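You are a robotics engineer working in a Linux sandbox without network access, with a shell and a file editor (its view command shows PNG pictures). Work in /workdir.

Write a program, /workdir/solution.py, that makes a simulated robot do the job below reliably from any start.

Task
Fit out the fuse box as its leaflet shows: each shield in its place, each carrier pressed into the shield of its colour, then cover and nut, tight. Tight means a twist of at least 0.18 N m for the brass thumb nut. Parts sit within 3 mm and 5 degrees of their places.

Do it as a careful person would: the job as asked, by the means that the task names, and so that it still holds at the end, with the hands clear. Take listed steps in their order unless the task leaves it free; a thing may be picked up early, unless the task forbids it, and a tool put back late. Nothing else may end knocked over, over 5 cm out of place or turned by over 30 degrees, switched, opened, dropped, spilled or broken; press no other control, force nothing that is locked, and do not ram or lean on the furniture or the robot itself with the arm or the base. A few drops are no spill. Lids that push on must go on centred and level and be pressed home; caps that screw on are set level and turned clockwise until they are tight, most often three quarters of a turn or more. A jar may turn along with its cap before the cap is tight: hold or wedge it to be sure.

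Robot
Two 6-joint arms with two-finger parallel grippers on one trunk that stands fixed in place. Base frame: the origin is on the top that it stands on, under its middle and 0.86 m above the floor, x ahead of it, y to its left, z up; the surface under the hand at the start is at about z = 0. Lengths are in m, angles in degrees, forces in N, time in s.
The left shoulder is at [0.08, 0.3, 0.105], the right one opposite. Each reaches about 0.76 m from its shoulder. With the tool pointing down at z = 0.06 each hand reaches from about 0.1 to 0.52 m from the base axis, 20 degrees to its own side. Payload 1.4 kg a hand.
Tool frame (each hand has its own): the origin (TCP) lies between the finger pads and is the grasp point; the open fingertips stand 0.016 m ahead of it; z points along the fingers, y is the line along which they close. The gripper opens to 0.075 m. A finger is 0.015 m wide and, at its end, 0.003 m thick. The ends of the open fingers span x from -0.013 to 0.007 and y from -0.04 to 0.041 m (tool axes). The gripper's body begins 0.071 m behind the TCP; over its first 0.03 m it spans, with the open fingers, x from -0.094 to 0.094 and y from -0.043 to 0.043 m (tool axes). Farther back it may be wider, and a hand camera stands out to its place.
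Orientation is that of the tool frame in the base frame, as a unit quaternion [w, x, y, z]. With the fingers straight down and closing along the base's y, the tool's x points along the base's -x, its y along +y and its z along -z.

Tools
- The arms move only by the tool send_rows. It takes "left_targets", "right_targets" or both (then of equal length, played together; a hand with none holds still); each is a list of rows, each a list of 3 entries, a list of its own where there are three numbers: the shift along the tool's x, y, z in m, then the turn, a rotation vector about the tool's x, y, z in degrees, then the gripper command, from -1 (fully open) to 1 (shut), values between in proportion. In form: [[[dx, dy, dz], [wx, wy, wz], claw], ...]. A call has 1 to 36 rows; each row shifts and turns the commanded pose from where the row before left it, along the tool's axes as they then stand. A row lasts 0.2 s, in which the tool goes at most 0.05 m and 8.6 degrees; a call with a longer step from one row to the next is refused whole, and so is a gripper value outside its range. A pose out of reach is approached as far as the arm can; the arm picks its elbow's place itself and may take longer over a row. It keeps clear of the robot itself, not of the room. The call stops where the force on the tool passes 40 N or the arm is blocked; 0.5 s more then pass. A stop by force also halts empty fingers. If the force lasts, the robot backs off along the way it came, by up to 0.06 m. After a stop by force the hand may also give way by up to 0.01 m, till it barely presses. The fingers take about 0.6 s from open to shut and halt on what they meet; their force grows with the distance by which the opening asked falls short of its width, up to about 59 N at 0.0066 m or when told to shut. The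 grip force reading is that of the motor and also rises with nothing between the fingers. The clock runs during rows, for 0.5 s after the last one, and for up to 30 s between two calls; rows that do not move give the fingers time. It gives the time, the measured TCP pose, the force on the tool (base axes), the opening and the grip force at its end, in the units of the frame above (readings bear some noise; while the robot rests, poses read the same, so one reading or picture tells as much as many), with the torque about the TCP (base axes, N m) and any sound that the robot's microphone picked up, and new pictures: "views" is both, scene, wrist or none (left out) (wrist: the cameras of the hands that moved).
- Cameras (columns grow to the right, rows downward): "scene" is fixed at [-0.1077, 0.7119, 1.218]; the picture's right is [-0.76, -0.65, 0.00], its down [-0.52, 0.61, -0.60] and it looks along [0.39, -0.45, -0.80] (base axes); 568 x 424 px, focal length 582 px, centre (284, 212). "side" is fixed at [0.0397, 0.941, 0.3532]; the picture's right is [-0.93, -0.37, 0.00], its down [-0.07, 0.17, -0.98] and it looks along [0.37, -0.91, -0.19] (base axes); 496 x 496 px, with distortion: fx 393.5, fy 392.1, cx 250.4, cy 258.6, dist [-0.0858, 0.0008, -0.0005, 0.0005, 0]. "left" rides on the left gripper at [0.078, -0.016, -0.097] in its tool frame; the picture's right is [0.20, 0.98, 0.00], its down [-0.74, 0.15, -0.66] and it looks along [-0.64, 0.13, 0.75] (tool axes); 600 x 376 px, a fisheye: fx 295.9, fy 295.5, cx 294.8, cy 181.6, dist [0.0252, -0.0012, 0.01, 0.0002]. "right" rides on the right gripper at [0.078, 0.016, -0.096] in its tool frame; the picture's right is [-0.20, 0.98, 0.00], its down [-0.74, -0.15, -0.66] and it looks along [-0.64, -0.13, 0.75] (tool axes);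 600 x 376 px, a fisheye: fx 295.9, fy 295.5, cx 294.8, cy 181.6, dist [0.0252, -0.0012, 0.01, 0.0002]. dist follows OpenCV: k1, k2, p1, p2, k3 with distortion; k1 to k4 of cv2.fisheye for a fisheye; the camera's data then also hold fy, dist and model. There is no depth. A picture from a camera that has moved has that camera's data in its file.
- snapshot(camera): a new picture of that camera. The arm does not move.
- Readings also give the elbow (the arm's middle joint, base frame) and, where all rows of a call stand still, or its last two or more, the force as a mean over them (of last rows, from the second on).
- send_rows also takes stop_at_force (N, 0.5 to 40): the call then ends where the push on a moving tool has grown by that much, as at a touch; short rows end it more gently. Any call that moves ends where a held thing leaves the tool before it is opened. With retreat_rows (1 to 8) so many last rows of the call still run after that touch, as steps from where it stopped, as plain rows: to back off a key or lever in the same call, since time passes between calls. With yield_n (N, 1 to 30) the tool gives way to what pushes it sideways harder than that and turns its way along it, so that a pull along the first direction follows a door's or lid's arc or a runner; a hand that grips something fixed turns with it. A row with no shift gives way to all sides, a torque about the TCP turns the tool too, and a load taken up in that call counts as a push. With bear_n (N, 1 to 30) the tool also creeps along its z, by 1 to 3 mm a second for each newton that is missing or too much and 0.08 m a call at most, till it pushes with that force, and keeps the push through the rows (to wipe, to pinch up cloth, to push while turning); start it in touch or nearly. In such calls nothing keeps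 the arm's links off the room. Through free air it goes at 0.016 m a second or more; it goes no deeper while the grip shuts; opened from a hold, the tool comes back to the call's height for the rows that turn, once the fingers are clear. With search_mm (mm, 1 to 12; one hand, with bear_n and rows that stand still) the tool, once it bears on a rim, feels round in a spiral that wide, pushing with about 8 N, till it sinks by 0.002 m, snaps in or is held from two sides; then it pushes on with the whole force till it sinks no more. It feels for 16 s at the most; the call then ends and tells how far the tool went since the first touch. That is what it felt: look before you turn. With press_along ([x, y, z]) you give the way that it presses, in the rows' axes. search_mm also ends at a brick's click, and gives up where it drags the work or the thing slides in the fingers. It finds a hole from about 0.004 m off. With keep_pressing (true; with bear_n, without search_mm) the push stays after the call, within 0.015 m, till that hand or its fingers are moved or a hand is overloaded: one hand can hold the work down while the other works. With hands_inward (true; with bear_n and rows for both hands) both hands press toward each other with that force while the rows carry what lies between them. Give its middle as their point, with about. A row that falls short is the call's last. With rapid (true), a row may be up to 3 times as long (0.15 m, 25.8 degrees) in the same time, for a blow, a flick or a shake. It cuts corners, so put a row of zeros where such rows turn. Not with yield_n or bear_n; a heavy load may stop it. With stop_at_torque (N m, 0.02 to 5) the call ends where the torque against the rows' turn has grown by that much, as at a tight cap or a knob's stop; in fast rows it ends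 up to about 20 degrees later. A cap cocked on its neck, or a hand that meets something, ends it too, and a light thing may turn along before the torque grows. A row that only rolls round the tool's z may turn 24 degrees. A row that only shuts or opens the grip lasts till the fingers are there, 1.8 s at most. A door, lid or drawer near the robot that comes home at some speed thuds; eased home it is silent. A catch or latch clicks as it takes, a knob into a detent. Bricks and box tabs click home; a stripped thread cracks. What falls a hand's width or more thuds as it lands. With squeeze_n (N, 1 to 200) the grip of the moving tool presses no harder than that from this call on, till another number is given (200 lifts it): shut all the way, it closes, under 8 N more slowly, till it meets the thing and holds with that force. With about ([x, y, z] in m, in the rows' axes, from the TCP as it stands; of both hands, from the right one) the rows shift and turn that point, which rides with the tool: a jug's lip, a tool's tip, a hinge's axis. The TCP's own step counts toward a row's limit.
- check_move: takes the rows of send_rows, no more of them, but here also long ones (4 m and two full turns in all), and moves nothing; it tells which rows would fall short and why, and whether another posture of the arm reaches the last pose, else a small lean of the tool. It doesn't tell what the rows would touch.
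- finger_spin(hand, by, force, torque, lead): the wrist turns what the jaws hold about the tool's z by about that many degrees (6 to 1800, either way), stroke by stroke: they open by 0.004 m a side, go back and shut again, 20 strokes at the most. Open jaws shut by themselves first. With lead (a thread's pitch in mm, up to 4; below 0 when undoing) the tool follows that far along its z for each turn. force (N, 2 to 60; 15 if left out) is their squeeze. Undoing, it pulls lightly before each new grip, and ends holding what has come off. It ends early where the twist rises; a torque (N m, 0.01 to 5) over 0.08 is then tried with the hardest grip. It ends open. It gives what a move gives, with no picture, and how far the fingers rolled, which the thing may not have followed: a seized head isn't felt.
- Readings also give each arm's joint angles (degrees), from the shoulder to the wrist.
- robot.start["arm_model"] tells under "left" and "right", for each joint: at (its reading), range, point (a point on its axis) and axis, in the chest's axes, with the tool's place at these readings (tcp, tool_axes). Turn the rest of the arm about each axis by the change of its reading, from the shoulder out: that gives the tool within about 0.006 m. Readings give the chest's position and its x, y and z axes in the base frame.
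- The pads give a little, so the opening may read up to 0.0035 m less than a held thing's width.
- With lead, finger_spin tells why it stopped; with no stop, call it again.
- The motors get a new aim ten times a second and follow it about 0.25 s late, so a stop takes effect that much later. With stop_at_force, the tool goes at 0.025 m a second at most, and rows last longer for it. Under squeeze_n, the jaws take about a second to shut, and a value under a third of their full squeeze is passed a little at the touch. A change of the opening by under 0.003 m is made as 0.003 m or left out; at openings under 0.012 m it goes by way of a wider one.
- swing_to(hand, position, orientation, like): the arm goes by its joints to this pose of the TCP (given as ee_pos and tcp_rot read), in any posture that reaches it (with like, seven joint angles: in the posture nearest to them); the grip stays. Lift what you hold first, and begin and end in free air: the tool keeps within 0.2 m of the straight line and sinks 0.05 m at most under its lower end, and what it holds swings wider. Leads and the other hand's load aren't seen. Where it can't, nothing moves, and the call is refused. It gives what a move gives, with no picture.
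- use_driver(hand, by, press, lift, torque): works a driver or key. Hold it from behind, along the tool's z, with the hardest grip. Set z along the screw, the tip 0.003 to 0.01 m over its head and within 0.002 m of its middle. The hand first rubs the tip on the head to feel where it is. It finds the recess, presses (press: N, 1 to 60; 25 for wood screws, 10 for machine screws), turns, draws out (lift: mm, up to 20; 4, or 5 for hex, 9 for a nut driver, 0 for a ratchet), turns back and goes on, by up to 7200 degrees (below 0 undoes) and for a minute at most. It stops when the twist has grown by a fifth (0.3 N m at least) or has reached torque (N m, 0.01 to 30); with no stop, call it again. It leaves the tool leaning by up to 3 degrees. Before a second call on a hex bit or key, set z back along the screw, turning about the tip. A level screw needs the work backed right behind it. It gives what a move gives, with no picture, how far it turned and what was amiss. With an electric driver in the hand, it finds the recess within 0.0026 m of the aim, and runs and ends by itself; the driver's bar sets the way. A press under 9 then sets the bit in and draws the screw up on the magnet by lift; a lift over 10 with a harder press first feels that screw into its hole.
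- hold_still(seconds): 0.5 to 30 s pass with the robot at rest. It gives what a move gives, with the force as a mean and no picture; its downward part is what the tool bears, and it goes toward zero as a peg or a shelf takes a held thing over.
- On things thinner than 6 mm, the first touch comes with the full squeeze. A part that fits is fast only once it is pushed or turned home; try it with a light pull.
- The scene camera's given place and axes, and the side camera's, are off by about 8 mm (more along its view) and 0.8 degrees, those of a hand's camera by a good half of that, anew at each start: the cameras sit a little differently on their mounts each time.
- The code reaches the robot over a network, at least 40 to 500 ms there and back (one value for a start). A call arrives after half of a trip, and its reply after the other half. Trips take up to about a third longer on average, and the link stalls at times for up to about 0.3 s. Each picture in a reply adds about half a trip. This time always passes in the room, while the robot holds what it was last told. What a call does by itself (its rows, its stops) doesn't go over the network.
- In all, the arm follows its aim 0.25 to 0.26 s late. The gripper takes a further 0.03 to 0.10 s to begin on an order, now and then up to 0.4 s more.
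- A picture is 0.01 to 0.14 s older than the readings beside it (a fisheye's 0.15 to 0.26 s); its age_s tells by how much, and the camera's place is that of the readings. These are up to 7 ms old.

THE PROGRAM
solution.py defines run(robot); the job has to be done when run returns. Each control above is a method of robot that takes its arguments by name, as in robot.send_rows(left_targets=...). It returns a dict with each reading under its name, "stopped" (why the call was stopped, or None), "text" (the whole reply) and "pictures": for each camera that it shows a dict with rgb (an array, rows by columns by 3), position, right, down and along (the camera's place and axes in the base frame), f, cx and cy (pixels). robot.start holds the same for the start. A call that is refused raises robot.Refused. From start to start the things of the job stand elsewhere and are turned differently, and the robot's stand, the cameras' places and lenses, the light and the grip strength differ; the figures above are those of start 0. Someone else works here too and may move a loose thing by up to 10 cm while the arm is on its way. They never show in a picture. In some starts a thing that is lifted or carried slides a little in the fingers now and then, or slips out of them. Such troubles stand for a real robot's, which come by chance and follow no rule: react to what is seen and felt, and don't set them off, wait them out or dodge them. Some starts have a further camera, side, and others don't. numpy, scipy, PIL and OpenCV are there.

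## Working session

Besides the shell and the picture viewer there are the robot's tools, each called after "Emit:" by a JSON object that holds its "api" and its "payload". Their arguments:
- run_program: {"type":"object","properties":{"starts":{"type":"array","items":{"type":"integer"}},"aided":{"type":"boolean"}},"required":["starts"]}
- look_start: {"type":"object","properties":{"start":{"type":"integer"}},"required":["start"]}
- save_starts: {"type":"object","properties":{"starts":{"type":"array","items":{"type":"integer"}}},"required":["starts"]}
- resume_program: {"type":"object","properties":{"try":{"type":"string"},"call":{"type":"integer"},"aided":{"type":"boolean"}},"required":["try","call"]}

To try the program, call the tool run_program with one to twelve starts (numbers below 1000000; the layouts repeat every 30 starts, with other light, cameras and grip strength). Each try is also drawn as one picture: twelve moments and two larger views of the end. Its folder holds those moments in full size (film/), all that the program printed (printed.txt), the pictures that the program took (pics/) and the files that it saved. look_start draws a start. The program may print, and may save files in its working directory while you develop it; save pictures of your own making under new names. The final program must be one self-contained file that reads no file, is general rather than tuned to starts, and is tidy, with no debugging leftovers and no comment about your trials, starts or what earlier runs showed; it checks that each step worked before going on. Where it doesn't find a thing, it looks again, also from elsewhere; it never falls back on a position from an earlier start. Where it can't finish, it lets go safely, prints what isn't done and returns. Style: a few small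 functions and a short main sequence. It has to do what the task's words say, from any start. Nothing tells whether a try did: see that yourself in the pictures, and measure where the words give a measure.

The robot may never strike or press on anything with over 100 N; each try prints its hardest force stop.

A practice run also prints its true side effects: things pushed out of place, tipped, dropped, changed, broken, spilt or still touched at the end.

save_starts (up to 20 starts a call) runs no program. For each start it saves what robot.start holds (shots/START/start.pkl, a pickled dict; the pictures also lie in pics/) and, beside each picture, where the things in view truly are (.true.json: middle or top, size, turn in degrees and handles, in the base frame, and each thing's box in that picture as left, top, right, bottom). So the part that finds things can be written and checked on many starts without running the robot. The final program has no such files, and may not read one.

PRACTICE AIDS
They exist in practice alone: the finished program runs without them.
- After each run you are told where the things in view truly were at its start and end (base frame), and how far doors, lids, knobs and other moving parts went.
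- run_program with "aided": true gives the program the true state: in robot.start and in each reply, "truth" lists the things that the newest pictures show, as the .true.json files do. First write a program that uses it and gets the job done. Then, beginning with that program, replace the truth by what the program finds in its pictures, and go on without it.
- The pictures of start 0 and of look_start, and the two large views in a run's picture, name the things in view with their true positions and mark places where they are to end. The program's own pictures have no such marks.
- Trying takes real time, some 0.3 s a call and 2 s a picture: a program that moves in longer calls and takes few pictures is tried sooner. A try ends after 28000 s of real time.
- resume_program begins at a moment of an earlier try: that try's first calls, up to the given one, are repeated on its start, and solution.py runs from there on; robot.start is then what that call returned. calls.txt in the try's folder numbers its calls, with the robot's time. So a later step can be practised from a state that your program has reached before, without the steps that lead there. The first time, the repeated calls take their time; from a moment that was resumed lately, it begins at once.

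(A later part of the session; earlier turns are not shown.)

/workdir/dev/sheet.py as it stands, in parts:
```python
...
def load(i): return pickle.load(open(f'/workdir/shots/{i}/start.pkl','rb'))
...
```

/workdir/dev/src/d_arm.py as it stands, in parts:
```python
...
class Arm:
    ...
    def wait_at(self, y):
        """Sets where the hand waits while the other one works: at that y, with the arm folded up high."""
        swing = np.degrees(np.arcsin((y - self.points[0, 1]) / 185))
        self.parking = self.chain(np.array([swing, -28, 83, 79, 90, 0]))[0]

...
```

Emit:
{"api": "run_program", "payload": {"starts": [120,123,124,139,149,125,129,131,142,121,127,133], "aided": true}}

```text
start 120: the program ran to its end; ended at 456 s after 237 calls; force stops 0; side effects: none; picture: runs/024_start120/film.png
truly, at the start (base frame, m): fuse box base middle [0.234, 0.183, 0.044], turned -91.0 degrees; red fuse shield middle [0.28, -0.063, 0.01], turned -90.0 degrees; yellow fuse shield middle [0.208, -0.008, 0.01], turned -90.0 degrees; white fuse shield middle [0.352, -0.063, 0.01], turned -90.0 degrees; blue fuse shield middle [0.352, -0.008, 0.01], turned -90.0 degrees; red fuse shield middle [0.208, -0.063, 0.01], turned -90.0 degrees; white fuse shield middle [0.28, -0.008, 0.01], turned -90.0 degrees; fuse box cover middle [0.416, 0.22, 0.023], turned -96.0 degrees; red fuse carrier middle [0.315, -0.167, 0.029], turned -90.0 degrees; yellow fuse carrier middle [0.395, -0.223, 0.029], turned -90.0 degrees; white fuse carrier middle [0.235, -0.223, 0.029], turned -90.0 degrees; blue fuse carrier middle [0.235, -0.167, 0.029], turned -90.0 degrees; red fuse carrier middle [0.395, -0.167, 0.029], turned -90.0 degrees; white fuse carrier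 middle [0.315, -0.223, 0.029], turned -90.0 degrees; brass thumb nut middle [0.178, -0.195, 0.011], turned -90.0 degrees; carrier tray middle [0.29, -0.195, 0.013], turned -90.0 degrees
truly, at the end (base frame, m): fuse box base middle [0.234, 0.183, 0.044], turned -91.0 degrees; red fuse shield middle [0.247, 0.124, 0.044], turned -91.0 degrees; yellow fuse shield middle [0.249, 0.242, 0.042], turned -91.0 degrees; white fuse shield middle [0.352, -0.063, 0.01], turned -90.0 degrees; blue fuse shield middle [0.246, 0.155, 0.042], turned -91.0 degrees; red fuse shield middle [0.25, 0.275, 0.042], turned -91.0 degrees; white fuse shield middle [0.249, 0.211, 0.042], turned -91.0 degrees; fuse box cover middle [0.416, 0.22, 0.023], turned -96.0 degrees; red fuse carrier middle [0.315, -0.167, 0.029], turned -90.0 degrees; yellow fuse carrier middle [0.395, -0.223, 0.029], turned -90.0 degrees; white fuse carrier middle [0.235, -0.223, 0.029], turned -90.0 degrees; blue fuse carrier middle [0.235, -0.167, 0.029], turned -90.0 degrees; red fuse carrier middle [0.395, -0.167, 0.029], turned -90.0 degrees; white fuse carrier middle [0.315, -0.223, 0.029], turned -90.0 degrees; brass thumb nut middle [0.178, -0.195, 0.011], turned -90.0 degrees; carrier tray middle [0.29, -0.195, 0.013], turned -90.0 degrees
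truly, parts that move: kitchen scale tare button slides from 0 (shut) to 2 (open) mm: -0 at the start, -0 to -0 on the way, -0 at the end
Trying again: the yellow shield does not sit in its place.
Trying again: the red shield does not sit in its place.
Trying again: the red shield is not where it should be.
Trying again: the red shield is not where it should be.
Trying again: the red shield is not where it should be.
Trying again: the red shield is not where it should be.
Trying again: the red shield is not where it should be.
Trying again: the red shield is not where it should be.
Trying again: the red shield is not where it should be.
Stopped: the red shield would not go into its place.
Not done: shield 5, shield 6, carrier 1, carrier 2, carrier 3, carrier 4, carrier 5, carrier 6, cover, nut.
calls 238 cpu 99 real 821

start 123: the program ran to its end; ended at 308 s after 222 calls; force stops 0; side effects: none; picture: runs/024_start123/film.png
truly, at the start (base frame, m): fuse box base middle [0.237, 0.237, 0.044], turned -92.0 degrees; red fuse shield middle [0.28, -0.013, 0.01], turned -90.0 degrees; yellow fuse shield middle [0.208, 0.042, 0.01], turned -90.0 degrees; white fuse shield middle [0.352, -0.013, 0.01], turned -90.0 degrees; blue fuse shield middle [0.352, 0.042, 0.01], turned -90.0 degrees; red fuse shield middle [0.208, -0.013, 0.01], turned -90.0 degrees; white fuse shield middle [0.28, 0.042, 0.01], turned -90.0 degrees; fuse box cover middle [0.415, 0.253, 0.023], turned -85.0 degrees; red fuse carrier middle [0.315, -0.128, 0.029], turned -89.0 degrees; yellow fuse carrier middle [0.396, -0.181, 0.029], turned -89.0 degrees; white fuse carrier middle [0.236, -0.184, 0.029], turned -89.0 degrees; blue fuse carrier middle [0.235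, -0.129, 0.029], turned -89.0 degrees; red fuse carrier middle [0.395, -0.126, 0.029], turned -89.0 degrees; white fuse carrier middle [0.316, -0.183, 0.029], turned -89.0 degrees; brass thumb nut middle [0.178, -0.158, 0.011], turned -89.0 degrees; carrier tray middle [0.29, -0.156, 0.013], turned -89.0 degrees
truly, at the end (base frame, m): fuse box base middle [0.237, 0.237, 0.044], turned -92.0 degrees; red fuse shield middle [0.248, 0.177, 0.042], turned -92.0 degrees; yellow fuse shield middle [0.253, 0.297, 0.042], turned -92.0 degrees; white fuse shield middle [0.247, 0.145, 0.042], turned -92.0 degrees; blue fuse shield middle [0.25, 0.209, 0.042], turned -92.0 degrees; red fuse shield middle [0.254, 0.329, 0.042], turned -92.0 degrees; white fuse shield middle [0.252, 0.265, 0.042], turned -92.0 degrees; fuse box cover middle [0.415, 0.253, 0.023], turned -85.0 degrees; red fuse carrier middle [0.315, -0.128, 0.029], turned -89.0 degrees; yellow fuse carrier middle [0.396, -0.181, 0.029], turned -89.0 degrees; white fuse carrier middle [0.235, -0.183, 0.029], turned -89.0 degrees; blue fuse carrier middle [0.235, -0.129, 0.029], turned -89.0 degrees; red fuse carrier middle [0.395, -0.126, 0.029], turned -89.0 degrees; white fuse carrier middle [0.316, -0.183, 0.029], turned -89.0 degrees; brass thumb nut middle [0.178, -0.158, 0.011], turned -89.0 degrees; lid middle [0.57, 0.28, 0.201], turned -90.0 degrees
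truly, parts that move: kitchen scale tare button slides from 0 (shut) to 2 (open) mm: -0 at the start, -0 to -0 on the way, -0 at the end
Trying again: the right arm was stopped on its way.
Trying again: the right arm was stopped on its way.
Trying again: the right arm was stopped on its way.
Trying again: the right arm was stopped on its way.
Trying again: the right arm was stopped on its way.
Trying again: the right arm was stopped on its way.
Trying again: the right arm was stopped on its way.
Trying again: the right arm was stopped on its way.
Stopped: the white carrier would not go into its place.
Not done: carrier 1, carrier 2, carrier 3, carrier 4, carrier 5, carrier 6, cover, nut.
calls 223 cpu 64 real 681

start 124: the program ran to its end; ended at 1083 s after 645 calls; force stops 0; side effects: none; picture: runs/024_start124/film.png
truly, at the start (base frame, m): fuse box base middle [0.312, 0.14, 0.044], turned -92.0 degrees; red fuse shield middle [0.33, -0.113, 0.01], turned -90.0 degrees; yellow fuse shield middle [0.258, -0.058, 0.01], turned -90.0 degrees; white fuse shield middle [0.402, -0.113, 0.01], turned -90.0 degrees; blue fuse shield middle [0.402, -0.058, 0.01], turned -90.0 degrees; red fuse shield middle [0.258, -0.113, 0.01], turned -90.0 degrees; white fuse shield middle [0.33, -0.058, 0.01], turned -90.0 degrees; fuse box cover middle [0.466, 0.164, 0.023], turned -82.0 degrees; red fuse carrier middle [0.332, -0.232, 0.029], turned -91.0 degrees; yellow fuse carrier middle [0.411, -0.288, 0.029], turned -91.0 degrees; white fuse carrier middle [0.251, -0.285, 0.029], turned -91.0 degrees; blue fuse carrier middle [0.252, -0.23, 0.029], turned -91.0 degrees; red fuse carrier middle [0.412, -0.233, 0.029], turned -91.0 degrees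; white fuse carrier middle [0.331, -0.287, 0.029], turned -91.0 degrees; brass thumb nut middle [0.194, -0.257, 0.011], turned -91.0 degrees; carrier tray middle [0.306, -0.259, 0.013], turned -91.0 degrees
truly, at the end (base frame, m): fuse box base middle [0.312, 0.14, 0.044], turned -93.0 degrees; red fuse shield middle [0.323, 0.08, 0.042], turned -93.0 degrees; yellow fuse shield middle [0.328, 0.2, 0.042], turned -93.0 degrees; white fuse shield middle [0.321, 0.048, 0.042], turned -93.0 degrees; blue fuse shield middle [0.324, 0.112, 0.042], turned -93.0 degrees; red fuse shield middle [0.329, 0.231, 0.042], turned -93.0 degrees; white fuse shield middle [0.327, 0.168, 0.042], turned -92.0 degrees; fuse box cover middle [0.325, 0.139, 0.059], turned -93.0 degrees; red fuse carrier middle [0.329, 0.232, 0.051], turned -93.0 degrees; yellow fuse carrier middle [0.328, 0.2, 0.051], turned -93.0 degrees; white fuse carrier middle [0.326, 0.168, 0.051], turned -93.0 degrees; blue fuse carrier middle [0.324, 0.112, 0.051], turned -93.0 degrees; red fuse carrier middle [0.323, 0.08, 0.051], turned -93.0 degrees; white fuse carrier middle [0.321, 0.048, 0.051], turned -93.0 degrees; brass thumb nut middle [0.325, 0.14, 0.088], turned -104.0 degrees; kitchen scale tare button middle [0.234, 0.335, 0.019], slid to -0.0 (shut 0.0, open 0.002)
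truly, parts that move: kitchen scale tare button slides from 0 (shut) to 2 (open) mm: -0 at the start, -0 to -0 on the way, -0 at the end
The fuse box is fitted out.
calls 646 cpu 74 real 1955

start 139: the program ran to its end; ended at 1044 s after 665 calls; force stops 0; side effects: none; picture: runs/024_start139/film.png
truly, at the start (base frame, m): fuse box base middle [0.199, 0.139, 0.044], turned -83.0 degrees; red fuse shield middle [0.28, -0.113, 0.01], turned -90.0 degrees; yellow fuse shield middle [0.208, -0.058, 0.01], turned -90.0 degrees; white fuse shield middle [0.352, -0.113, 0.01], turned -90.0 degrees; blue fuse shield middle [0.352, -0.058, 0.01], turned -90.0 degrees; red fuse shield middle [0.208, -0.113, 0.01], turned -90.0 degrees; white fuse shield middle [0.28, -0.058, 0.01], turned -90.0 degrees; fuse box cover middle [0.395, 0.135, 0.023], turned -90.0 degrees; red fuse carrier middle [0.29, -0.223, 0.029], turned -89.0 degrees; yellow fuse carrier middle [0.371, -0.276, 0.029], turned -89.0 degrees; white fuse carrier middle [0.211, -0.28, 0.029], turned -89.0 degrees; blue fuse carrier middle [0.21, -0.225, 0.029], turned -89.0 degrees; red fuse carrier middle [0.37, -0.221, 0.029], turned -89.0 degrees; white fuse carrier middle [0.291, -0.278, 0.029], turned -89.0 degrees; brass thumb nut middle [0.153, -0.254, 0.011], turned -89.0 degrees; nail brush middle [0.47, 0.41, 0.018], turned 100.0 degrees
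truly, at the end (base frame, m): fuse box base middle [0.199, 0.139, 0.044], turned -83.0 degrees; red fuse shield middle [0.22, 0.081, 0.042], turned -83.0 degrees; yellow fuse shield middle [0.205, 0.2, 0.042], turned -83.0 degrees; white fuse shield middle [0.224, 0.049, 0.042], turned -83.0 degrees; blue fuse shield middle [0.216, 0.112, 0.042], turned -82.0 degrees; red fuse shield middle [0.201, 0.232, 0.042], turned -83.0 degrees; white fuse shield middle [0.208, 0.168, 0.042], turned -83.0 degrees; fuse box cover middle [0.212, 0.139, 0.059], turned -83.0 degrees; red fuse carrier middle [0.201, 0.232, 0.051], turned -83.0 degrees; yellow fuse carrier middle [0.205, 0.2, 0.051], turned -83.0 degrees; white fuse carrier middle [0.209, 0.168, 0.051], turned -83.0 degrees; blue fuse carrier middle [0.216, 0.113, 0.051], turned -83.0 degrees; red fuse carrier middle [0.22, 0.081, 0.051], turned -83.0 degrees; white fuse carrier middle [0.224, 0.049, 0.051], turned -83.0 degrees; brass thumb nut middle [0.212, 0.14, 0.088], turned -102.0 degrees; carrier tray middle [0.265, -0.251, 0.013], turned -89.0 degrees
truly, parts that move: peg jaw turns from 0 (shut) to 17 (open) degrees: -0 at the start, -0 to -0 on the way, -0 at the end; kitchen scale tare button slides from 0 (shut) to 2 (open) mm: -0 at the start, -0 to -0 on the way, -0 at the end
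Trying again: the yellow carrier is not where it should be.
Stopped: the nut does not come tight.
Not done: nut.
calls 666 cpu 79 real 1949

start 149: the program ran to its end; ended at 343 s after 222 calls; force stops 0; side effects: none; picture: runs/024_start149/film.png
truly, at the start (base frame, m): fuse box base middle [0.234, 0.24, 0.044], turned -86.0 degrees; red fuse shield middle [0.28, -0.013, 0.01], turned -90.0 degrees; yellow fuse shield middle [0.208, 0.042, 0.01], turned -90.0 degrees; white fuse shield middle [0.352, -0.013, 0.01], turned -90.0 degrees; blue fuse shield middle [0.352, 0.042, 0.01], turned -90.0 degrees; red fuse shield middle [0.208, -0.013, 0.01], turned -90.0 degrees; white fuse shield middle [0.28, 0.042, 0.01], turned -90.0 degrees; fuse box cover middle [0.41, 0.256, 0.023], turned -95.0 degrees; red fuse carrier middle [0.298, -0.131, 0.029], turned -89.0 degrees; yellow fuse carrier middle [0.379, -0.184, 0.029], turned -89.0 degrees; white fuse carrier middle [0.219, -0.188, 0.029], turned -89.0 degrees; blue fuse carrier middle [0.218, -0.133, 0.029], turned -89.0 degrees; red fuse carrier middle [0.378, -0.129, 0.029], turned -89.0 degrees; white fuse carrier middle [0.299, -0.186, 0.029], turned -89.0 degrees; brass thumb nut middle [0.161, -0.162, 0.011], turned -89.0 degrees; carrier tray middle [0.273, -0.159, 0.013], turned -89.0 degrees
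truly, at the end (base frame, m): fuse box base middle [0.234, 0.24, 0.044], turned -86.0 degrees; red fuse shield middle [0.252, 0.181, 0.042], turned -86.0 degrees; yellow fuse shield middle [0.244, 0.301, 0.042], turned -86.0 degrees; white fuse shield middle [0.254, 0.149, 0.042], turned -87.0 degrees; blue fuse shield middle [0.25, 0.213, 0.042], turned -87.0 degrees; red fuse shield middle [0.242, 0.333, 0.042], turned -86.0 degrees; white fuse shield middle [0.247, 0.269, 0.042], turned -86.0 degrees; fuse box cover middle [0.41, 0.256, 0.023], turned -95.0 degrees; red fuse carrier middle [0.298, -0.131, 0.029], turned -89.0 degrees; yellow fuse carrier middle [0.379, -0.184, 0.029], turned -89.0 degrees; white fuse carrier middle [0.219, -0.187, 0.029], turned -88.0 degrees; blue fuse carrier middle [0.218, -0.133, 0.029], turned -89.0 degrees; red fuse carrier middle [0.378, -0.129, 0.029], turned -89.0 degrees; white fuse carrier middle [0.299, -0.186, 0.029], turned -89.0 degrees; brass thumb nut middle [0.161, -0.162, 0.011], turned -89.0 degrees; carrier tray middle [0.273, -0.159, 0.013], turned -89.0 degrees
truly, parts that move: kitchen scale tare button slides from 0 (shut) to 2 (open) mm: -0 at the start, -0 to -0 on the way, -0 at the end
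Trying again: the right arm was stopped on its way.
Trying again: the right arm was stopped on its way.
Trying again: the right arm was stopped on its way.
Trying again: the right arm was stopped on its way.
Trying again: the right arm was stopped on its way.
Trying again: the right arm was stopped on its way.
Trying again: the right arm was stopped on its way.
Trying again: the right arm was stopped on its way.
Stopped: the white carrier would not go into its place.
Not done: carrier 1, carrier 2, carrier 3, carrier 4, carrier 5, carrier 6, cover, nut.
calls 223 cpu 62 real 725

start 125: the program ran to its end; ended at 907 s after 644 calls; force stops 0; side effects: none; picture: runs/024_start125/film.png
truly, at the start (base frame, m): fuse box base middle [0.304, 0.137, 0.044], turned -95.0 degrees; red fuse shield middle [0.33, -0.113, 0.01], turned -90.0 degrees; yellow fuse shield middle [0.258, -0.058, 0.01], turned -90.0 degrees; white fuse shield middle [0.402, -0.113, 0.01], turned -90.0 degrees; blue fuse shield middle [0.402, -0.058, 0.01], turned -90.0 degrees; red fuse shield middle [0.258, -0.113, 0.01], turned -90.0 degrees; white fuse shield middle [0.33, -0.058, 0.01], turned -90.0 degrees; fuse box cover middle [0.458, 0.15, 0.023], turned -87.0 degrees; red fuse carrier middle [0.388, -0.219, 0.029], turned -91.0 degrees; yellow fuse carrier middle [0.468, -0.275, 0.029], turned -91.0 degrees; white fuse carrier middle [0.308, -0.274, 0.029], turned -91.0 degrees; blue fuse carrier middle [0.308, -0.219, 0.029], turned -91.0 degrees; red fuse carrier middle [0.468, -0.22, 0.029], turned -91.0 degrees; white fuse carrier middle [0.388, -0.274, 0.029], turned -91.0 degrees; brass thumb nut middle [0.251, -0.245, 0.011], turned -91.0 degrees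; carrier tray middle [0.363, -0.247, 0.013], turned -91.0 degrees
truly, at the end (base frame, m): fuse box base middle [0.304, 0.137, 0.044], turned -95.0 degrees; red fuse shield middle [0.313, 0.076, 0.042], turned -95.0 degrees; yellow fuse shield middle [0.323, 0.196, 0.042], turned -95.0 degrees; white fuse shield middle [0.31, 0.044, 0.042], turned -95.0 degrees; blue fuse shield middle [0.315, 0.108, 0.042], turned -94.0 degrees; red fuse shield middle [0.325, 0.228, 0.042], turned -94.0 degrees; white fuse shield middle [0.32, 0.164, 0.042], turned -94.0 degrees; fuse box cover middle [0.317, 0.137, 0.059], turned -95.0 degrees; red fuse carrier middle [0.325, 0.228, 0.051], turned -95.0 degrees; yellow fuse carrier middle [0.323, 0.196, 0.051], turned -95.0 degrees; white fuse carrier middle [0.32, 0.164, 0.051], turned -95.0 degrees; blue fuse carrier middle [0.315, 0.108, 0.051], turned -95.0 degrees; red fuse carrier middle [0.312, 0.076, 0.051], turned -95.0 degrees; white fuse carrier middle [0.31, 0.045, 0.051], turned -95.0 degrees; brass thumb nut middle [0.317, 0.136, 0.088], turned -113.0 degrees; kitchen scale tare button middle [0.234, 0.335, 0.019], slid to -0.0 (shut 0.0, open 0.002)
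truly, parts that move: kitchen scale tare button slides from 0 (shut) to 2 (open) mm: -0 at the start, -0 to -0 on the way, -0 at the end
While withdrawing: the left hand finds no way to [249. 223. 329.].
The fuse box is fitted out.
calls 645 cpu 81 real 1760

start 129: the program ran to its end; ended at 501 s after 212 calls; force stops 0; side effects: none; picture: runs/024_start129/film.png
truly, at the start (base frame, m): fuse box base middle [0.273, 0.14, 0.044], turned -82.0 degrees; red fuse shield middle [0.33, -0.113, 0.01], turned -90.0 degrees; yellow fuse shield middle [0.258, -0.058, 0.01], turned -90.0 degrees; white fuse shield middle [0.402, -0.113, 0.01], turned -90.0 degrees; blue fuse shield middle [0.402, -0.058, 0.01], turned -90.0 degrees; red fuse shield middle [0.258, -0.113, 0.01], turned -90.0 degrees; white fuse shield middle [0.33, -0.058, 0.01], turned -90.0 degrees; fuse box cover middle [0.462, 0.147, 0.023], turned -90.0 degrees; red fuse carrier middle [0.367, -0.231, 0.029], turned -92.0 degrees; yellow fuse carrier middle [0.445, -0.288, 0.029], turned -92.0 degrees; white fuse carrier middle [0.285, -0.283, 0.029], turned -92.0 degrees; blue fuse carrier middle [0.287, -0.228, 0.029], turned -92.0 degrees; red fuse carrier middle [0.447, -0.234, 0.029], turned -92.0 degrees; white fuse carrier middle [0.365, -0.286, 0.029], turned -92.0 degrees; brass thumb nut middle [0.229, -0.254, 0.011], turned -92.0 degrees; carrier tray middle [0.341, -0.257, 0.013], turned -92.0 degrees
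truly, at the end (base frame, m): fuse box base middle [0.273, 0.14, 0.044], turned -82.0 degrees; red fuse shield middle [0.33, -0.112, 0.01], turned -90.0 degrees; yellow fuse shield middle [0.277, 0.201, 0.042], turned -82.0 degrees; white fuse shield middle [0.402, -0.112, 0.01], turned -90.0 degrees; blue fuse shield middle [0.29, 0.118, 0.044], turned -81.0 degrees; red fuse shield middle [0.273, 0.234, 0.042], turned -81.0 degrees; white fuse shield middle [0.282, 0.17, 0.042], turned -82.0 degrees; fuse box cover middle [0.462, 0.147, 0.023], turned -90.0 degrees; red fuse carrier middle [0.367, -0.231, 0.029], turned -92.0 degrees; yellow fuse carrier middle [0.445, -0.288, 0.029], turned -92.0 degrees; white fuse carrier middle [0.285, -0.283, 0.029], turned -92.0 degrees; blue fuse carrier middle [0.287, -0.228, 0.029], turned -92.0 degrees; red fuse carrier middle [0.447, -0.234, 0.029], turned -92.0 degrees; white fuse carrier middle [0.365, -0.286, 0.029], turned -92.0 degrees; brass thumb nut middle [0.229, -0.254, 0.011], turned -92.0 degrees; kitchen scale tare button middle [0.234, 0.335, 0.019], slid to -0.0 (shut 0.0, open 0.002)
truly, parts that move: kitchen scale tare button slides from 0 (shut) to 2 (open) mm: -0 at the start, -0 to -0 on the way, -0 at the end
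Trying again: the blue shield does not sit in its place.
Trying again: the blue shield is not where it should be.
Stopped: the blue shield is nowhere to be seen.
Not done: shield 4, shield 5, shield 6, carrier 1, carrier 2, carrier 3, carrier 4, carrier 5, carrier 6, cover, nut.
calls 213 cpu 174 real 919

start 131: the program ran to its end; ended at 881 s after 596 calls; force stops 7, the hardest at 44 N; side effects: none; picture: runs/024_start131/film.png
truly, at the start (base frame, m): fuse box base middle [0.324, 0.136, 0.044], turned -93.0 degrees; red fuse shield middle [0.33, -0.113, 0.01], turned -90.0 degrees; yellow fuse shield middle [0.258, -0.058, 0.01], turned -90.0 degrees; white fuse shield middle [0.402, -0.113, 0.01], turned -90.0 degrees; blue fuse shield middle [0.402, -0.058, 0.01], turned -90.0 degrees; red fuse shield middle [0.258, -0.113, 0.01], turned -90.0 degrees; white fuse shield middle [0.33, -0.058, 0.01], turned -90.0 degrees; fuse box cover middle [0.467, 0.146, 0.023], turned -87.0 degrees; red fuse carrier middle [0.354, -0.22, 0.029], turned -88.0 degrees; yellow fuse carrier middle [0.436, -0.272, 0.029], turned -88.0 degrees; white fuse carrier middle [0.276, -0.277, 0.029], turned -88.0 degrees; blue fuse carrier middle [0.274, -0.222, 0.029], turned -88.0 degrees; red fuse carrier middle [0.434, -0.217, 0.029], turned -88.0 degrees; white fuse carrier middle [0.356, -0.275, 0.029], turned -88.0 degrees; brass thumb nut middle [0.218, -0.251, 0.011], turned -88.0 degrees; carrier tray middle [0.33, -0.248, 0.013], turned -88.0 degrees
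truly, at the end (base frame, m): fuse box base middle [0.324, 0.136, 0.044], turned -93.0 degrees; red fuse shield middle [0.334, 0.075, 0.042], turned -94.0 degrees; yellow fuse shield middle [0.341, 0.195, 0.042], turned -93.0 degrees; white fuse shield middle [0.332, 0.043, 0.042], turned -93.0 degrees; blue fuse shield middle [0.335, 0.107, 0.042], turned -93.0 degrees; red fuse shield middle [0.343, 0.227, 0.042], turned -93.0 degrees; white fuse shield middle [0.339, 0.163, 0.042], turned -93.0 degrees; fuse box cover middle [0.467, 0.146, 0.023], turned -87.0 degrees; red fuse carrier middle [0.343, 0.227, 0.051], turned -93.0 degrees; yellow fuse carrier middle [0.341, 0.195, 0.051], turned -93.0 degrees; white fuse carrier middle [0.339, 0.163, 0.051], turned -93.0 degrees; blue fuse carrier middle [0.336, 0.107, 0.051], turned -93.0 degrees; red fuse carrier middle [0.333, 0.075, 0.051], turned -93.0 degrees; white fuse carrier middle [0.332, 0.043, 0.051], turned -93.0 degrees; brass thumb nut middle [0.218, -0.251, 0.011], turned -88.0 degrees; kitchen scale tare button middle [0.234, 0.335, 0.019], slid to -0.0 (shut 0.0, open 0.002)
truly, parts that move: kitchen scale tare button slides from 0 (shut) to 2 (open) mm: -0 at the start, -0 to -0 on the way, -0 at the end
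Trying again: the yellow shield is not where it should be.
Trying again: the white carrier is not where it should be.
Trying again: the white carrier is not home.
Trying again: the white carrier is not home.
Trying again: the white carrier is not home.
Trying again: the white carrier is not home.
Trying again: the white carrier is not home.
Trying again: the white carrier is not home.
Trying again: the white carrier is not where it should be.
Stopped: the white carrier would not go into its place.
Not done: carrier 6, cover, nut.
calls 597 cpu 76 real 1616

start 142: the program ran to its end; ended at 1074 s after 634 calls; force stops 0; side effects: none; picture: runs/024_start142/film.png
truly, at the start (base frame, m): fuse box base middle [0.246, 0.143, 0.044], turned -94.0 degrees; red fuse shield middle [0.33, -0.113, 0.01], turned -90.0 degrees; yellow fuse shield middle [0.258, -0.058, 0.01], turned -90.0 degrees; white fuse shield middle [0.402, -0.113, 0.01], turned -90.0 degrees; blue fuse shield middle [0.402, -0.058, 0.01], turned -90.0 degrees; red fuse shield middle [0.258, -0.113, 0.01], turned -90.0 degrees; white fuse shield middle [0.33, -0.058, 0.01], turned -90.0 degrees; fuse box cover middle [0.468, 0.137, 0.023], turned -97.0 degrees; red fuse carrier middle [0.347, -0.228, 0.029], turned -94.0 degrees; yellow fuse carrier middle [0.424, -0.288, 0.029], turned -94.0 degrees; white fuse carrier middle [0.264, -0.278, 0.029], turned -94.0 degrees; blue fuse carrier middle [0.267, -0.223, 0.029], turned -94.0 degrees; red fuse carrier middle [0.427, -0.233, 0.029], turned -94.0 degrees; white fuse carrier middle [0.344, -0.283, 0.029], turned -94.0 degrees; brass thumb nut middle [0.209, -0.247, 0.011], turned -94.0 degrees; carrier tray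 middle [0.321, -0.254, 0.013], turned -94.0 degrees
truly, at the end (base frame, m): fuse box base middle [0.245, 0.143, 0.044], turned -94.0 degrees; red fuse shield middle [0.254, 0.082, 0.042], turned -93.0 degrees; yellow fuse shield middle [0.263, 0.202, 0.042], turned -95.0 degrees; white fuse shield middle [0.253, 0.05, 0.042], turned -94.0 degrees; blue fuse shield middle [0.257, 0.114, 0.042], turned -94.0 degrees; red fuse shield middle [0.265, 0.234, 0.042], turned -94.0 degrees; white fuse shield middle [0.261, 0.17, 0.042], turned -94.0 degrees; fuse box cover middle [0.496, 0.127, 0.023], turned -87.0 degrees; red fuse carrier middle [0.265, 0.234, 0.051], turned -94.0 degrees; yellow fuse carrier middle [0.263, 0.202, 0.051], turned -94.0 degrees; white fuse carrier middle [0.261, 0.17, 0.051], turned -94.0 degrees; blue fuse carrier middle [0.257, 0.114, 0.051], turned -94.0 degrees; red fuse carrier middle [0.255, 0.082, 0.051], turned -94.0 degrees; white fuse carrier middle [0.252, 0.05, 0.051], turned -94.0 degrees; brass thumb nut middle [0.209, -0.247, 0.011], turned -94.0 degrees; kitchen scale tare button middle [0.234, 0.335, 0.019], slid to -0.0 (shut 0.0, open 0.002)
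truly, parts that move: kitchen scale tare button slides from 0 (shut) to 2 (open) mm: -0 at the start, -0 to -0 on the way, -0 at the end
Trying again: the cover is no longer in the left hand.
Trying again: the cover is caught on an edge.
Trying again: the cover is caught on an edge.
Trying again: the cover is caught on an edge.
Trying again: the cover is caught on an edge.
Trying again: the cover is caught on an edge.
Trying again: the cover is caught on an edge.
Trying again: the cover is caught on an edge.
Stopped: the cover would not go into its place.
Not done: cover, nut.
calls 635 cpu 73 real 1776

start 121: the program ran to its end; ended at 302 s after 215 calls; force stops 0; side effects: fb carrier3 is still touched; picture: runs/024_start121/film.png
truly, at the start (base frame, m): fuse box base middle [0.23, 0.192, 0.044], turned -84.0 degrees; red fuse shield middle [0.28, -0.063, 0.01], turned -90.0 degrees; yellow fuse shield middle [0.208, -0.008, 0.01], turned -90.0 degrees; white fuse shield middle [0.352, -0.063, 0.01], turned -90.0 degrees; blue fuse shield middle [0.352, -0.008, 0.01], turned -90.0 degrees; red fuse shield middle [0.208, -0.063, 0.01], turned -90.0 degrees; white fuse shield middle [0.28, -0.008, 0.01], turned -90.0 degrees; fuse box cover middle [0.415, 0.207, 0.023], turned -96.0 degrees; red fuse carrier middle [0.332, -0.175, 0.029], turned -86.0 degrees; yellow fuse carrier middle [0.416, -0.224, 0.029], turned -86.0 degrees; white fuse carrier middle [0.256, -0.235, 0.029], turned -86.0 degrees; blue fuse carrier middle [0.252, -0.18, 0.029], turned -86.0 degrees; red fuse carrier middle [0.412, -0.169, 0.029], turned -86.0 degrees; white fuse carrier middle [0.336, -0.23, 0.029], turned -86.0 degrees; brass thumb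 nut middle [0.197, -0.212, 0.011], turned -86.0 degrees; carrier tray middle [0.309, -0.204, 0.013], turned -86.0 degrees
truly, at the end (base frame, m): fuse box base middle [0.23, 0.192, 0.044], turned -84.0 degrees; red fuse shield middle [0.25, 0.134, 0.042], turned -84.0 degrees; yellow fuse shield middle [0.237, 0.253, 0.042], turned -85.0 degrees; white fuse shield middle [0.253, 0.102, 0.042], turned -84.0 degrees; blue fuse shield middle [0.247, 0.165, 0.042], turned -84.0 degrees; red fuse shield middle [0.234, 0.285, 0.042], turned -84.0 degrees; white fuse shield middle [0.24, 0.221, 0.042], turned -84.0 degrees; fuse box cover middle [0.415, 0.207, 0.023], turned -96.0 degrees; red fuse carrier middle [0.332, -0.175, 0.029], turned -86.0 degrees; yellow fuse carrier middle [0.416, -0.224, 0.029], turned -86.0 degrees; white fuse carrier middle [0.256, 0.1, 0.13], turned -83.0 degrees; blue fuse carrier middle [0.252, -0.18, 0.029], turned -86.0 degrees; red fuse carrier middle [0.412, -0.169, 0.029], turned -86.0 degrees; white fuse carrier middle [0.336, -0.23, 0.029], turned -86.0 degrees; brass thumb nut middle [0.197, -0.212, 0.011], turned -86.0 degrees; shield tray middle [0.28, -0.035, 0.007], turned -90.0 degrees
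truly, parts that move: kitchen scale tare button slides from 0 (shut) to 2 (open) mm: -0 at the start, -0 to -0 on the way, -0 at the end
Trying again: the blue shield is not where it should be.
Trying again: the right arm was stopped on its way.
Trying again: the right arm was stopped on its way.
Trying again: the right arm was stopped on its way.
Trying again: the right arm was stopped on its way.
Trying again: the right arm was stopped on its way.
Trying again: the right arm was stopped on its way.
Stopped: it found no way there; nothing moved.
Traceback (most recent call last):
  File "solution.py", line 1146, in run
    try: _main(rec)
         ~~~~~^^^^^
  File "solution.py", line 1107, in run
    bench.withdraw()
    ~~~~~~~~~~~~~~^^
  File "solution.py", line 952, in withdraw
    self.set_down(arm, arm.source)
    ~~~~~~~~~~~~~^^^^^^^^^^^^^^^^^
  File "solution.py", line 887, in set_down
    arm.rise(30)
    ~~~~~~~~^^^^
  File "solution.py", line 543, in rise
    self.renew_command()
    ~~~~~~~~~~~~~~~~~~^^
  File "solution.py", line 515, in renew_command
    self.note(self.robot.swing_to(hand=self.side, position=position, orientation=[w, x, y, z]))
              ~~~~~~~~~~~~~~~~~~~^^^^^^^^^^^^^^^^^^^^^^^^^^^^^^^^^^^^^^^^^^^^^^^^^^^^^^^^^^^^^
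  File "solution.py", line 1119, in call
    r=f(**k);s.log.append((name,k,r));return r
Refused: it found no way there; nothing moved
calls 214 cpu 69 real 621

start 127: the program ran to its end; ended at 282 s after 194 calls; force stops 0; side effects: fb carrier3 is still touched; picture: runs/024_start127/film.png
truly, at the start (base frame, m): fuse box base middle [0.242, 0.195, 0.044], turned -92.0 degrees; red fuse shield middle [0.28, -0.063, 0.01], turned -90.0 degrees; yellow fuse shield middle [0.208, -0.008, 0.01], turned -90.0 degrees; white fuse shield middle [0.352, -0.063, 0.01], turned -90.0 degrees; blue fuse shield middle [0.352, -0.008, 0.01], turned -90.0 degrees; red fuse shield middle [0.208, -0.063, 0.01], turned -90.0 degrees; white fuse shield middle [0.28, -0.008, 0.01], turned -90.0 degrees; fuse box cover middle [0.411, 0.206, 0.023], turned -90.0 degrees; red fuse carrier middle [0.315, -0.167, 0.029], turned -90.0 degrees; yellow fuse carrier middle [0.395, -0.223, 0.029], turned -90.0 degrees; white fuse carrier middle [0.235, -0.223, 0.029], turned -90.0 degrees; blue fuse carrier middle [0.235, -0.167, 0.029], turned -90.0 degrees; red fuse carrier middle [0.395, -0.167, 0.029], turned -90.0 degrees; white fuse carrier middle [0.315, -0.223, 0.029], turned -90.0 degrees; brass thumb nut middle [0.178, -0.195, 0.011], turned -90.0 degrees; carrier tray middle [0.29, -0.195, 0.013], turned -90.0 degrees
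truly, at the end (base frame, m): fuse box base middle [0.242, 0.195, 0.044], turned -92.0 degrees; red fuse shield middle [0.254, 0.135, 0.042], turned -92.0 degrees; yellow fuse shield middle [0.258, 0.254, 0.042], turned -92.0 degrees; white fuse shield middle [0.253, 0.102, 0.042], turned -93.0 degrees; blue fuse shield middle [0.255, 0.166, 0.042], turned -92.0 degrees; red fuse shield middle [0.26, 0.287, 0.042], turned -92.0 degrees; white fuse shield middle [0.257, 0.223, 0.042], turned -92.0 degrees; fuse box cover middle [0.411, 0.206, 0.023], turned -90.0 degrees; red fuse carrier middle [0.315, -0.167, 0.029], turned -90.0 degrees; yellow fuse carrier middle [0.395, -0.222, 0.029], turned -90.0 degrees; white fuse carrier middle [0.252, 0.073, 0.129], turned -92.0 degrees; blue fuse carrier middle [0.235, -0.167, 0.029], turned -90.0 degrees; red fuse carrier middle [0.395, -0.167, 0.029], turned -90.0 degrees; white fuse carrier middle [0.315, -0.222, 0.029], turned -90.0 degrees; brass thumb nut middle [0.178, -0.195, 0.011], turned -90.0 degrees; shield tray middle [0.28, -0.035, 0.007], turned -90.0 degrees
truly, parts that move: kitchen scale tare button slides from 0 (shut) to 2 (open) mm: -0 at the start, -0 to -0 on the way, -0 at the end
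Trying again: the right arm was stopped on its way.
Stopped: it found no way there; nothing moved.
Traceback (most recent call last):
  File "solution.py", line 1146, in run
    try: _main(rec)
         ~~~~~^^^^^
  File "solution.py", line 1107, in run
    bench.withdraw()
    ~~~~~~~~~~~~~~^^
  File "solution.py", line 952, in withdraw
    self.set_down(arm, arm.source)
    ~~~~~~~~~~~~~^^^^^^^^^^^^^^^^^
  File "solution.py", line 887, in set_down
    arm.rise(30)
    ~~~~~~~~^^^^
  File "solution.py", line 543, in rise
    self.renew_command()
    ~~~~~~~~~~~~~~~~~~^^
  File "solution.py", line 515, in renew_command
    self.note(self.robot.swing_to(hand=self.side, position=position, orientation=[w, x, y, z]))
              ~~~~~~~~~~~~~~~~~~~^^^^^^^^^^^^^^^^^^^^^^^^^^^^^^^^^^^^^^^^^^^^^^^^^^^^^^^^^^^^^
  File "solution.py", line 1119, in call
    r=f(**k);s.log.append((name,k,r));return r
Refused: it found no way there; nothing moved
calls 193 cpu 65 real 618

start 133: the program ran to its end; ended at 359 s after 222 calls; force stops 0; side effects: none; picture: runs/024_start133/film.png
truly, at the start (base frame, m): fuse box base middle [0.211, 0.193, 0.044], turned -93.0 degrees; red fuse shield middle [0.28, -0.063, 0.01], turned -90.0 degrees; yellow fuse shield middle [0.208, -0.008, 0.01], turned -90.0 degrees; white fuse shield middle [0.352, -0.063, 0.01], turned -90.0 degrees; blue fuse shield middle [0.352, -0.008, 0.01], turned -90.0 degrees; red fuse shield middle [0.208, -0.063, 0.01], turned -90.0 degrees; white fuse shield middle [0.28, -0.008, 0.01], turned -90.0 degrees; fuse box cover middle [0.413, 0.21, 0.023], turned -89.0 degrees; red fuse carrier middle [0.31, -0.182, 0.029], turned -89.0 degrees; yellow fuse carrier middle [0.391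, -0.235, 0.029], turned -89.0 degrees; white fuse carrier middle [0.231, -0.238, 0.029], turned -89.0 degrees; blue fuse carrier middle [0.23, -0.183, 0.029], turned -89.0 degrees; red fuse carrier middle [0.39, -0.18, 0.029], turned -89.0 degrees; white fuse carrier middle [0.311, -0.237, 0.029], turned -89.0 degrees; brass thumb nut middle [0.173, -0.211, 0.011], turned -89.0 degrees; carrier tray middle [0.285, -0.209, 0.013], turned -89.0 degrees
truly, at the end (base frame, m): fuse box base middle [0.211, 0.193, 0.044], turned -93.0 degrees; red fuse shield middle [0.221, 0.132, 0.042], turned -93.0 degrees; yellow fuse shield middle [0.228, 0.253, 0.042], turned -93.0 degrees; white fuse shield middle [0.22, 0.1, 0.042], turned -93.0 degrees; blue fuse shield middle [0.223, 0.165, 0.042], turned -92.0 degrees; red fuse shield middle [0.229, 0.285, 0.042], turned -93.0 degrees; white fuse shield middle [0.226, 0.221, 0.042], turned -93.0 degrees; fuse box cover middle [0.413, 0.21, 0.023], turned -89.0 degrees; red fuse carrier middle [0.31, -0.182, 0.029], turned -89.0 degrees; yellow fuse carrier middle [0.391, -0.235, 0.029], turned -89.0 degrees; white fuse carrier middle [0.231, -0.238, 0.029], turned -89.0 degrees; blue fuse carrier middle [0.23, -0.183, 0.029], turned -89.0 degrees; red fuse carrier middle [0.39, -0.18, 0.029], turned -89.0 degrees; white fuse carrier middle [0.311, -0.237, 0.029], turned -89.0 degrees; brass thumb nut middle [0.173, -0.211, 0.011], turned -89.0 degrees; carrier tray middle [0.285, -0.209, 0.013], turned -89.0 degrees
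truly, parts that move: kitchen scale tare button slides from 0 (shut) to 2 (open) mm: -0 at the start, -0 to -0 on the way, -0 at the end
Trying again: the right arm was stopped on its way.
Trying again: the right arm was stopped on its way.
Trying again: the right arm was stopped on its way.
Trying again: the right arm was stopped on its way.
Trying again: the right arm was stopped on its way.
Trying again: the right arm was stopped on its way.
Trying again: the right arm was stopped on its way.
Trying again: the right arm was stopped on its way.
Stopped: the white carrier would not go into its place.
Not done: carrier 1, carrier 2, carrier 3, carrier 4, carrier 5, carrier 6, cover, nut.
calls 223 cpu 69 real 770
```

```bash
cd /workdir/runs; python3 - <<'E'
import pickle,re
for s in (123,149,121,127,133):
    L=pickle.load(open(f'024_start{s}/log.pkl','rb'));n=0
    print('==',s)
    for i,(nm,k,r) in enumerate(L):
        if 'out of reach' in r['text'] and n<3:
            n+=1;print(i,len(k.get('right_targets',[])),r['right_ee_pos'],r['right_joint angles'],r['left_ee_pos'],re.findall('.*out of reach.*',r['text'])[0][50:260])
E
grep -E "take white carrier" 024_start{123,149,121,127,133}/notes.txt | head -8
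```

```text
== 123
190 16 [0.2461, 0.0927, 0.1513] [63.7, 30.3, 0.0, 59.7, 72.1, 81.1, -25.0] [0.2549, 0.2047, 0.3424] arm can: row 12 (row 12: the arm would meet the other arm; short by 0.013 m and 0.0 degrees)
193 7 [0.2428, 0.098, 0.1737] [64.3, 30.3, 0.0, 54.7, 74.8, 81.2, -24.4] [0.2559, 0.2061, 0.3433] arm can: row 3 (row 3: the arm would meet the other arm; short by 0.016 m and 1.0 degrees)
196 8 [0.2409, 0.0967, 0.1905] [64.5, 31.0, 0.0, 49.7, 78.6, 81.2, -24.2] [0.2564, 0.2056, 0.3445] arm can: row 3 (row 3: the arm would meet the other arm; short by 0.009 m and 1.0 degrees)
== 149
190 17 [0.249, 0.11, 0.1534] [64.7, 32.3, 0.0, 56.5, 71.2, 81.3, -28.7] [0.2539, 0.2143, 0.3316] arm can: row 12 (row 12: the arm would meet the other arm; short by 0.009 m and 0.0 degrees)
193 8 [0.2495, 0.1154, 0.1783] [65.0, 31.2, 0.0, 53.2, 71.9, 81.4, -28.5] [0.2539, 0.2143, 0.3316] arm can: row 3 (row 3: the arm would meet the other arm; short by 0.017 m and 1.0 degrees)
194 4 [0.2496, 0.1158, 0.184] [65.0, 31.7, 0.0, 51.0, 73.4, 81.4, -28.5] [0.2539, 0.2143, 0.3316] arm can: row 2 (row 2: the arm would meet the other arm; short by 0.004 m and 0.0 degrees)
== 121
196 17 [0.2481, 0.0897, 0.1538] [65.9, 32.9, 0.0, 54.7, 77.2, 86.6, -30.6] [0.2549, 0.2196, 0.3327] arm can: row 13 (row 13: the arm would meet the other arm; short by 0.025 m and 0.0 degrees)
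197 4 [0.2477, 0.0898, 0.1616] [65.9, 33.8, 0.0, 51.5, 79.7, 86.6, -30.6] [0.2549, 0.2196, 0.3327] arm can: row 3 (row 3: the arm would meet the other arm; short by 0.009 m and 0.0 degrees)
199 7 [0.2486, 0.0969, 0.1591] [66.3, 31.8, 0.0, 55.7, 74.6, 86.7, -30.4] [0.2549, 0.2196, 0.3327] arm can: row 3 (row 3: the arm would meet the other arm; short by 0.017 m and 2.0 degrees)
== 127
190 17 [0.248, 0.0802, 0.1536] [65.0, 32.7, 0.0, 55.0, 78.4, 86.9, -24.5] [0.261, 0.2128, 0.3434] arm can: row 13 (row 13: the arm would meet the other arm; short by 0.03 m and 0.0 degrees)
191 4 [0.2481, 0.0805, 0.1552] [65.0, 33.0, 0.0, 54.1, 79.1, 86.9, -24.5] [0.2609, 0.2127, 0.3434] arm can: row 2 (row 2: the arm would meet the other arm; short by 0.005 m and 0.0 degrees)
192 4 [0.2478, 0.0806, 0.1574] [65.0, 33.1, 0.0, 53.3, 79.6, 86.9, -24.5] [0.2609, 0.2127, 0.3434] arm can: row 2 (row 2: the arm would meet the other arm; short by 0.006 m and 0.0 degrees)
== 133
190 17 [0.2073, 0.1045, 0.1583] [71.7, 32.1, 0.0, 55.2, 76.1, 90.8, -14.0] [0.2462, 0.2307, 0.3201] arm can: row 13 (row 13: the arm would meet the other arm; short by 0.011 m and 0.0 degrees)
191 4 [0.2077, 0.1042, 0.1608] [71.6, 32.4, 0.0, 54.0, 76.9, 90.7, -14.0] [0.2462, 0.2307, 0.3201] arm can: row 2 (row 2: the arm would meet the other arm; short by 0.005 m and 0.0 degrees)
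193 7 [0.207, 0.1114, 0.1599] [72.0, 30.3, 0.0, 58.0, 72.1, 90.8, -13.7] [0.2462, 0.2309, 0.3203] arm can: row 3 (row 3: the arm would meet the other arm; short by 0.005 m and 3.0 degrees)
024_start123/notes.txt:[177] take white carrier right tilt 16 [ 234.4 -177.7    5. ]
024_start149/notes.txt:[177] take white carrier right tilt 16 [ 212.1 -186.3    5. ]
024_start121/notes.txt:[183] take white carrier right tilt 8 [ 241.2 -236.8    5. ]
024_start127/notes.txt:[177] take white carrier right tilt 8 [ 223.7 -219.5    5. ]
024_start133/notes.txt:[177] take white carrier right tilt 4 [ 213.3 -245.2    5. ]
```

```bash
cd /workdir/runs; sed -i 's|swing = np.degrees(np.arcsin((y - self.points\[0, 1\]) / 185))|swing = np.degrees(np.arcsin((y - self.points[0, 1]) / 185)) * self.axes[0, 2]|' ../dev/src/d_arm.py; grep -v "gap" 024_start120/notes.txt | sed -n '/take yellow shield/,$p' | cut -c1-150 | awk 'NR<=42 || (NR>=72 && NR<=110)'
```

```text
[57] take yellow shield left tilt 0 [206.8  -7.7   4. ]
[59]     yellow shield 0.71 73 [-0.1  1.7  0.4 -0.  -0.1 -0.1]
[62]     yellow shield 0.68 72 [-0.3  0.1  0.2  0.  -0.  -0.1]
[66]    width 45.6
[70]     held yellow shield 0.66 1 [ 0.1 -0.  -0.3  0.  -0.2 -0. ]
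[70]     base 0.60 230 [-0.5  0.6 -0.1  0.2 -0.   0. ]
[70]    rel [ 1.3 -0.8 22.4 -0.2 -0.5  0.3] TRUE [ 0.8 -0.4 23.   0.   0. ]
[73]     held yellow shield 0.69 1 [ 0.1  0.  -0.1 -0.  -0.3  0. ]
[73]     base 0.60 213 [-0.6 -0.1  0.1 -0.1  0.   0.1]
[73]    rel [ 0.6 -0.3 11.9  0.  -0.6 -0.1] TRUE [-0.2 -0.4 13.   0.   0. ]
[77]    down [-0.7  0.5  1.8  0.3  0.   0.1] [-1.  -0.2  4.2] []
[81]     yellow shield 0.73 60 [-1.7  0.2 -0.4 -0.1  7.3 -0.1]
[81]     base 0.61 264 [ 0.2 -0.   0.3  0.2 -0.  -0. ]
[81] PLACED yellow shield [-2.5  0.7  1.1  0.1  7.4  0. ] TRUE [-2.3  0.5  0.   0.   9. ]
[81] AMISS the yellow shield does not sit in its place
[81] take yellow shield left tilt 0 [248.3 245.9  37.8]
[83]     yellow shield 0.47 61 [ 1.6  0.2  0.1 -0.   0.1 -0. ]
[86]     yellow shield 0.46 61 [ 0.8 -0.3  0.2  0.   0.  -0.2]
[90]    width 45.6
[94]     held yellow shield 0.45 1 [-0.1  0.   0.1 -0.   0.4  0. ]
[94]     base 0.60 226 [ 0.9 -0.2 -0.4  0.1  0.1 -0.1]
[94]    rel [-1.6 -1.  23.2 -0.3  0.3 -0.2] TRUE [-2.2 -0.5 21.   0.   9. ]
[97]     held yellow shield 0.49 1 [-0.  -0.   0.  -0.   0.3  0. ]
[97]     base 0.60 210 [ 0.5  0.1 -0.1 -0.3 -0.  -0.1]
[97]    rel [-0.4  0.1 12.3  0.2  0.4  0.1] TRUE [-1.3  0.5 10.   0.   9. ]
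[101]    down [ 0.   0.5  1.7  0.1  0.1 -0.1] [-0.3 -0.4  2.8] []
[105]     yellow shield 0.87 59 [-0.4 -0.4 -2.  -0.2  0.9  0.2]
[105]     base 0.59 263 [-0.7  0.2  0.1  0.2  0.1  0.1]
[105] PLACED yellow shield [ 0.3  0.  -0.5 -0.3  0.9 -0. ] TRUE [0.7 0.6 0.  0.  0. ]
[105] take white shield left tilt 0 [279.4  -8.4   4. ]
[107]     white shield 0.69 71 [-0.8  0.6  0.1  0.   0.   0.1]
[110]     white shield 0.67 72 [ 0.6 -0.9  0.1 -0.  -0.1 -0.2]
[114]    width 45.6
[118]     held white shield 0.59 1 [ 0.7 -0.  -0.1 -0.  -0.2  0. ]
[118]     base 0.61 205 [-0.1  0.3  0.3 -0.4 -0.1 -0.1]
[118]    rel [-0.3 -0.5 22.7  0.4 -0.5  0.3] TRUE [-0.2  0.1 24.   0.   0. ]
[121]     held white shield 0.63 1 [ 0.1  0.  -0.1 -0.  -0.1  0. ]
[121]     base 0.63 197 [ 0.1 -0.2  0.   0.4  0.2 -0. ]
[121]    rel [-0.2  0.1 11.9 -0.5 -0.3 -0.1] TRUE [-0.2  0.1 13.   0.   0. ]
[125]    down [ 0.   0.7 -1.4  0.   0.1  0.1] [ 1.4 -1.1  7.1] []
[129]     white shield 0.90 59 [-0.4 -0.3  0.6 -0.3  0.5 -0. ]
[129]     base 0.64 207 [-0.2 -0.1  0.  -0.1 -0.1 -0.1]
[177] AMISS the red shield does not sit in its place
[177] take red shield left tilt 0 [246.  125.1  38.1]
[179]     red shield 0.47 61 [ 1.2  0.4  0.2 -0.   0.  -0. ]
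[182]     red shield 0.38 61 [ 0.3 -0.   0.1 -0.   0.  -0.5]
[182] AMISS the red shield is not where it should be
[184] find red shield left []
[186] find red shield left [array([246.3, 124.1,  38.1])]
[186] take red shield left tilt 0 [246.3 124.1  38.1]
[188]     red shield 0.47 61 [ 0.7 -0.1  0.4 -0.   0.   0. ]
[191]     red shield 0.38 61 [-0.4  0.3  0.1  0.   0.   0.2]
[191] AMISS the red shield is not where it should be
[193] find red shield left []
[195] find red shield left [array([246.4, 123.7,  37.7])]
[195] take red shield left tilt 0 [246.4 123.7  37.7]
[197]     red shield 0.47 60 [-0.  -0.   0.6 -0.   0.   0.1]
[200]     red shield 0.36 60 [-0.   0.1  0.  -0.   0.  -0.2]
[200] AMISS the red shield is not where it should be
[202] find red shield left []
[204] find red shield left [array([246.1, 124.3,  38.1])]
[204] take red shield left tilt 0 [246.1 124.3  38.1]
[206]     red shield 0.49 60 [ 0.7 -0.   0.3  0.   0.   0.1]
[209]     red shield 0.38 61 [-0.2 -0.   0.1 -0.  -0.  -0.3]
[209] AMISS the red shield is not where it should be
[211] find red shield left []
[213] find red shield left [array([246.1, 124.2,  38.1])]
[213] take red shield left tilt 0 [246.1 124.2  38.1]
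[215]     red shield 0.46 60 [ 0.2  0.4  0.4 -0.   0.   0.2]
[218]     red shield 0.39 62 [-0.  -0.2  0.2  0.  -0.  -0.2]
[218] AMISS the red shield is not where it should be
[220] find red shield left []
[222] find red shield left [array([246.2, 124.3,  37.9])]
[222] take red shield left tilt 0 [246.2 124.3  37.9]
[224]     red shield 0.46 62 [0.1 0.5 0.5 0.  0.  0.1]
[227]     red shield 0.40 62 [ 0.3 -0.3  0.1 -0.   0.  -0.2]
[227] AMISS the red shield is not where it should be
[229] find red shield left []
[231] find red shield left [array([246.3, 124. ,  37.9])]
[231] take red shield left tilt 0 [246.3 124.   37.9]
[233]     red shield 0.46 60 [0.2 0.1 0.5 0.  0.  0. ]
```

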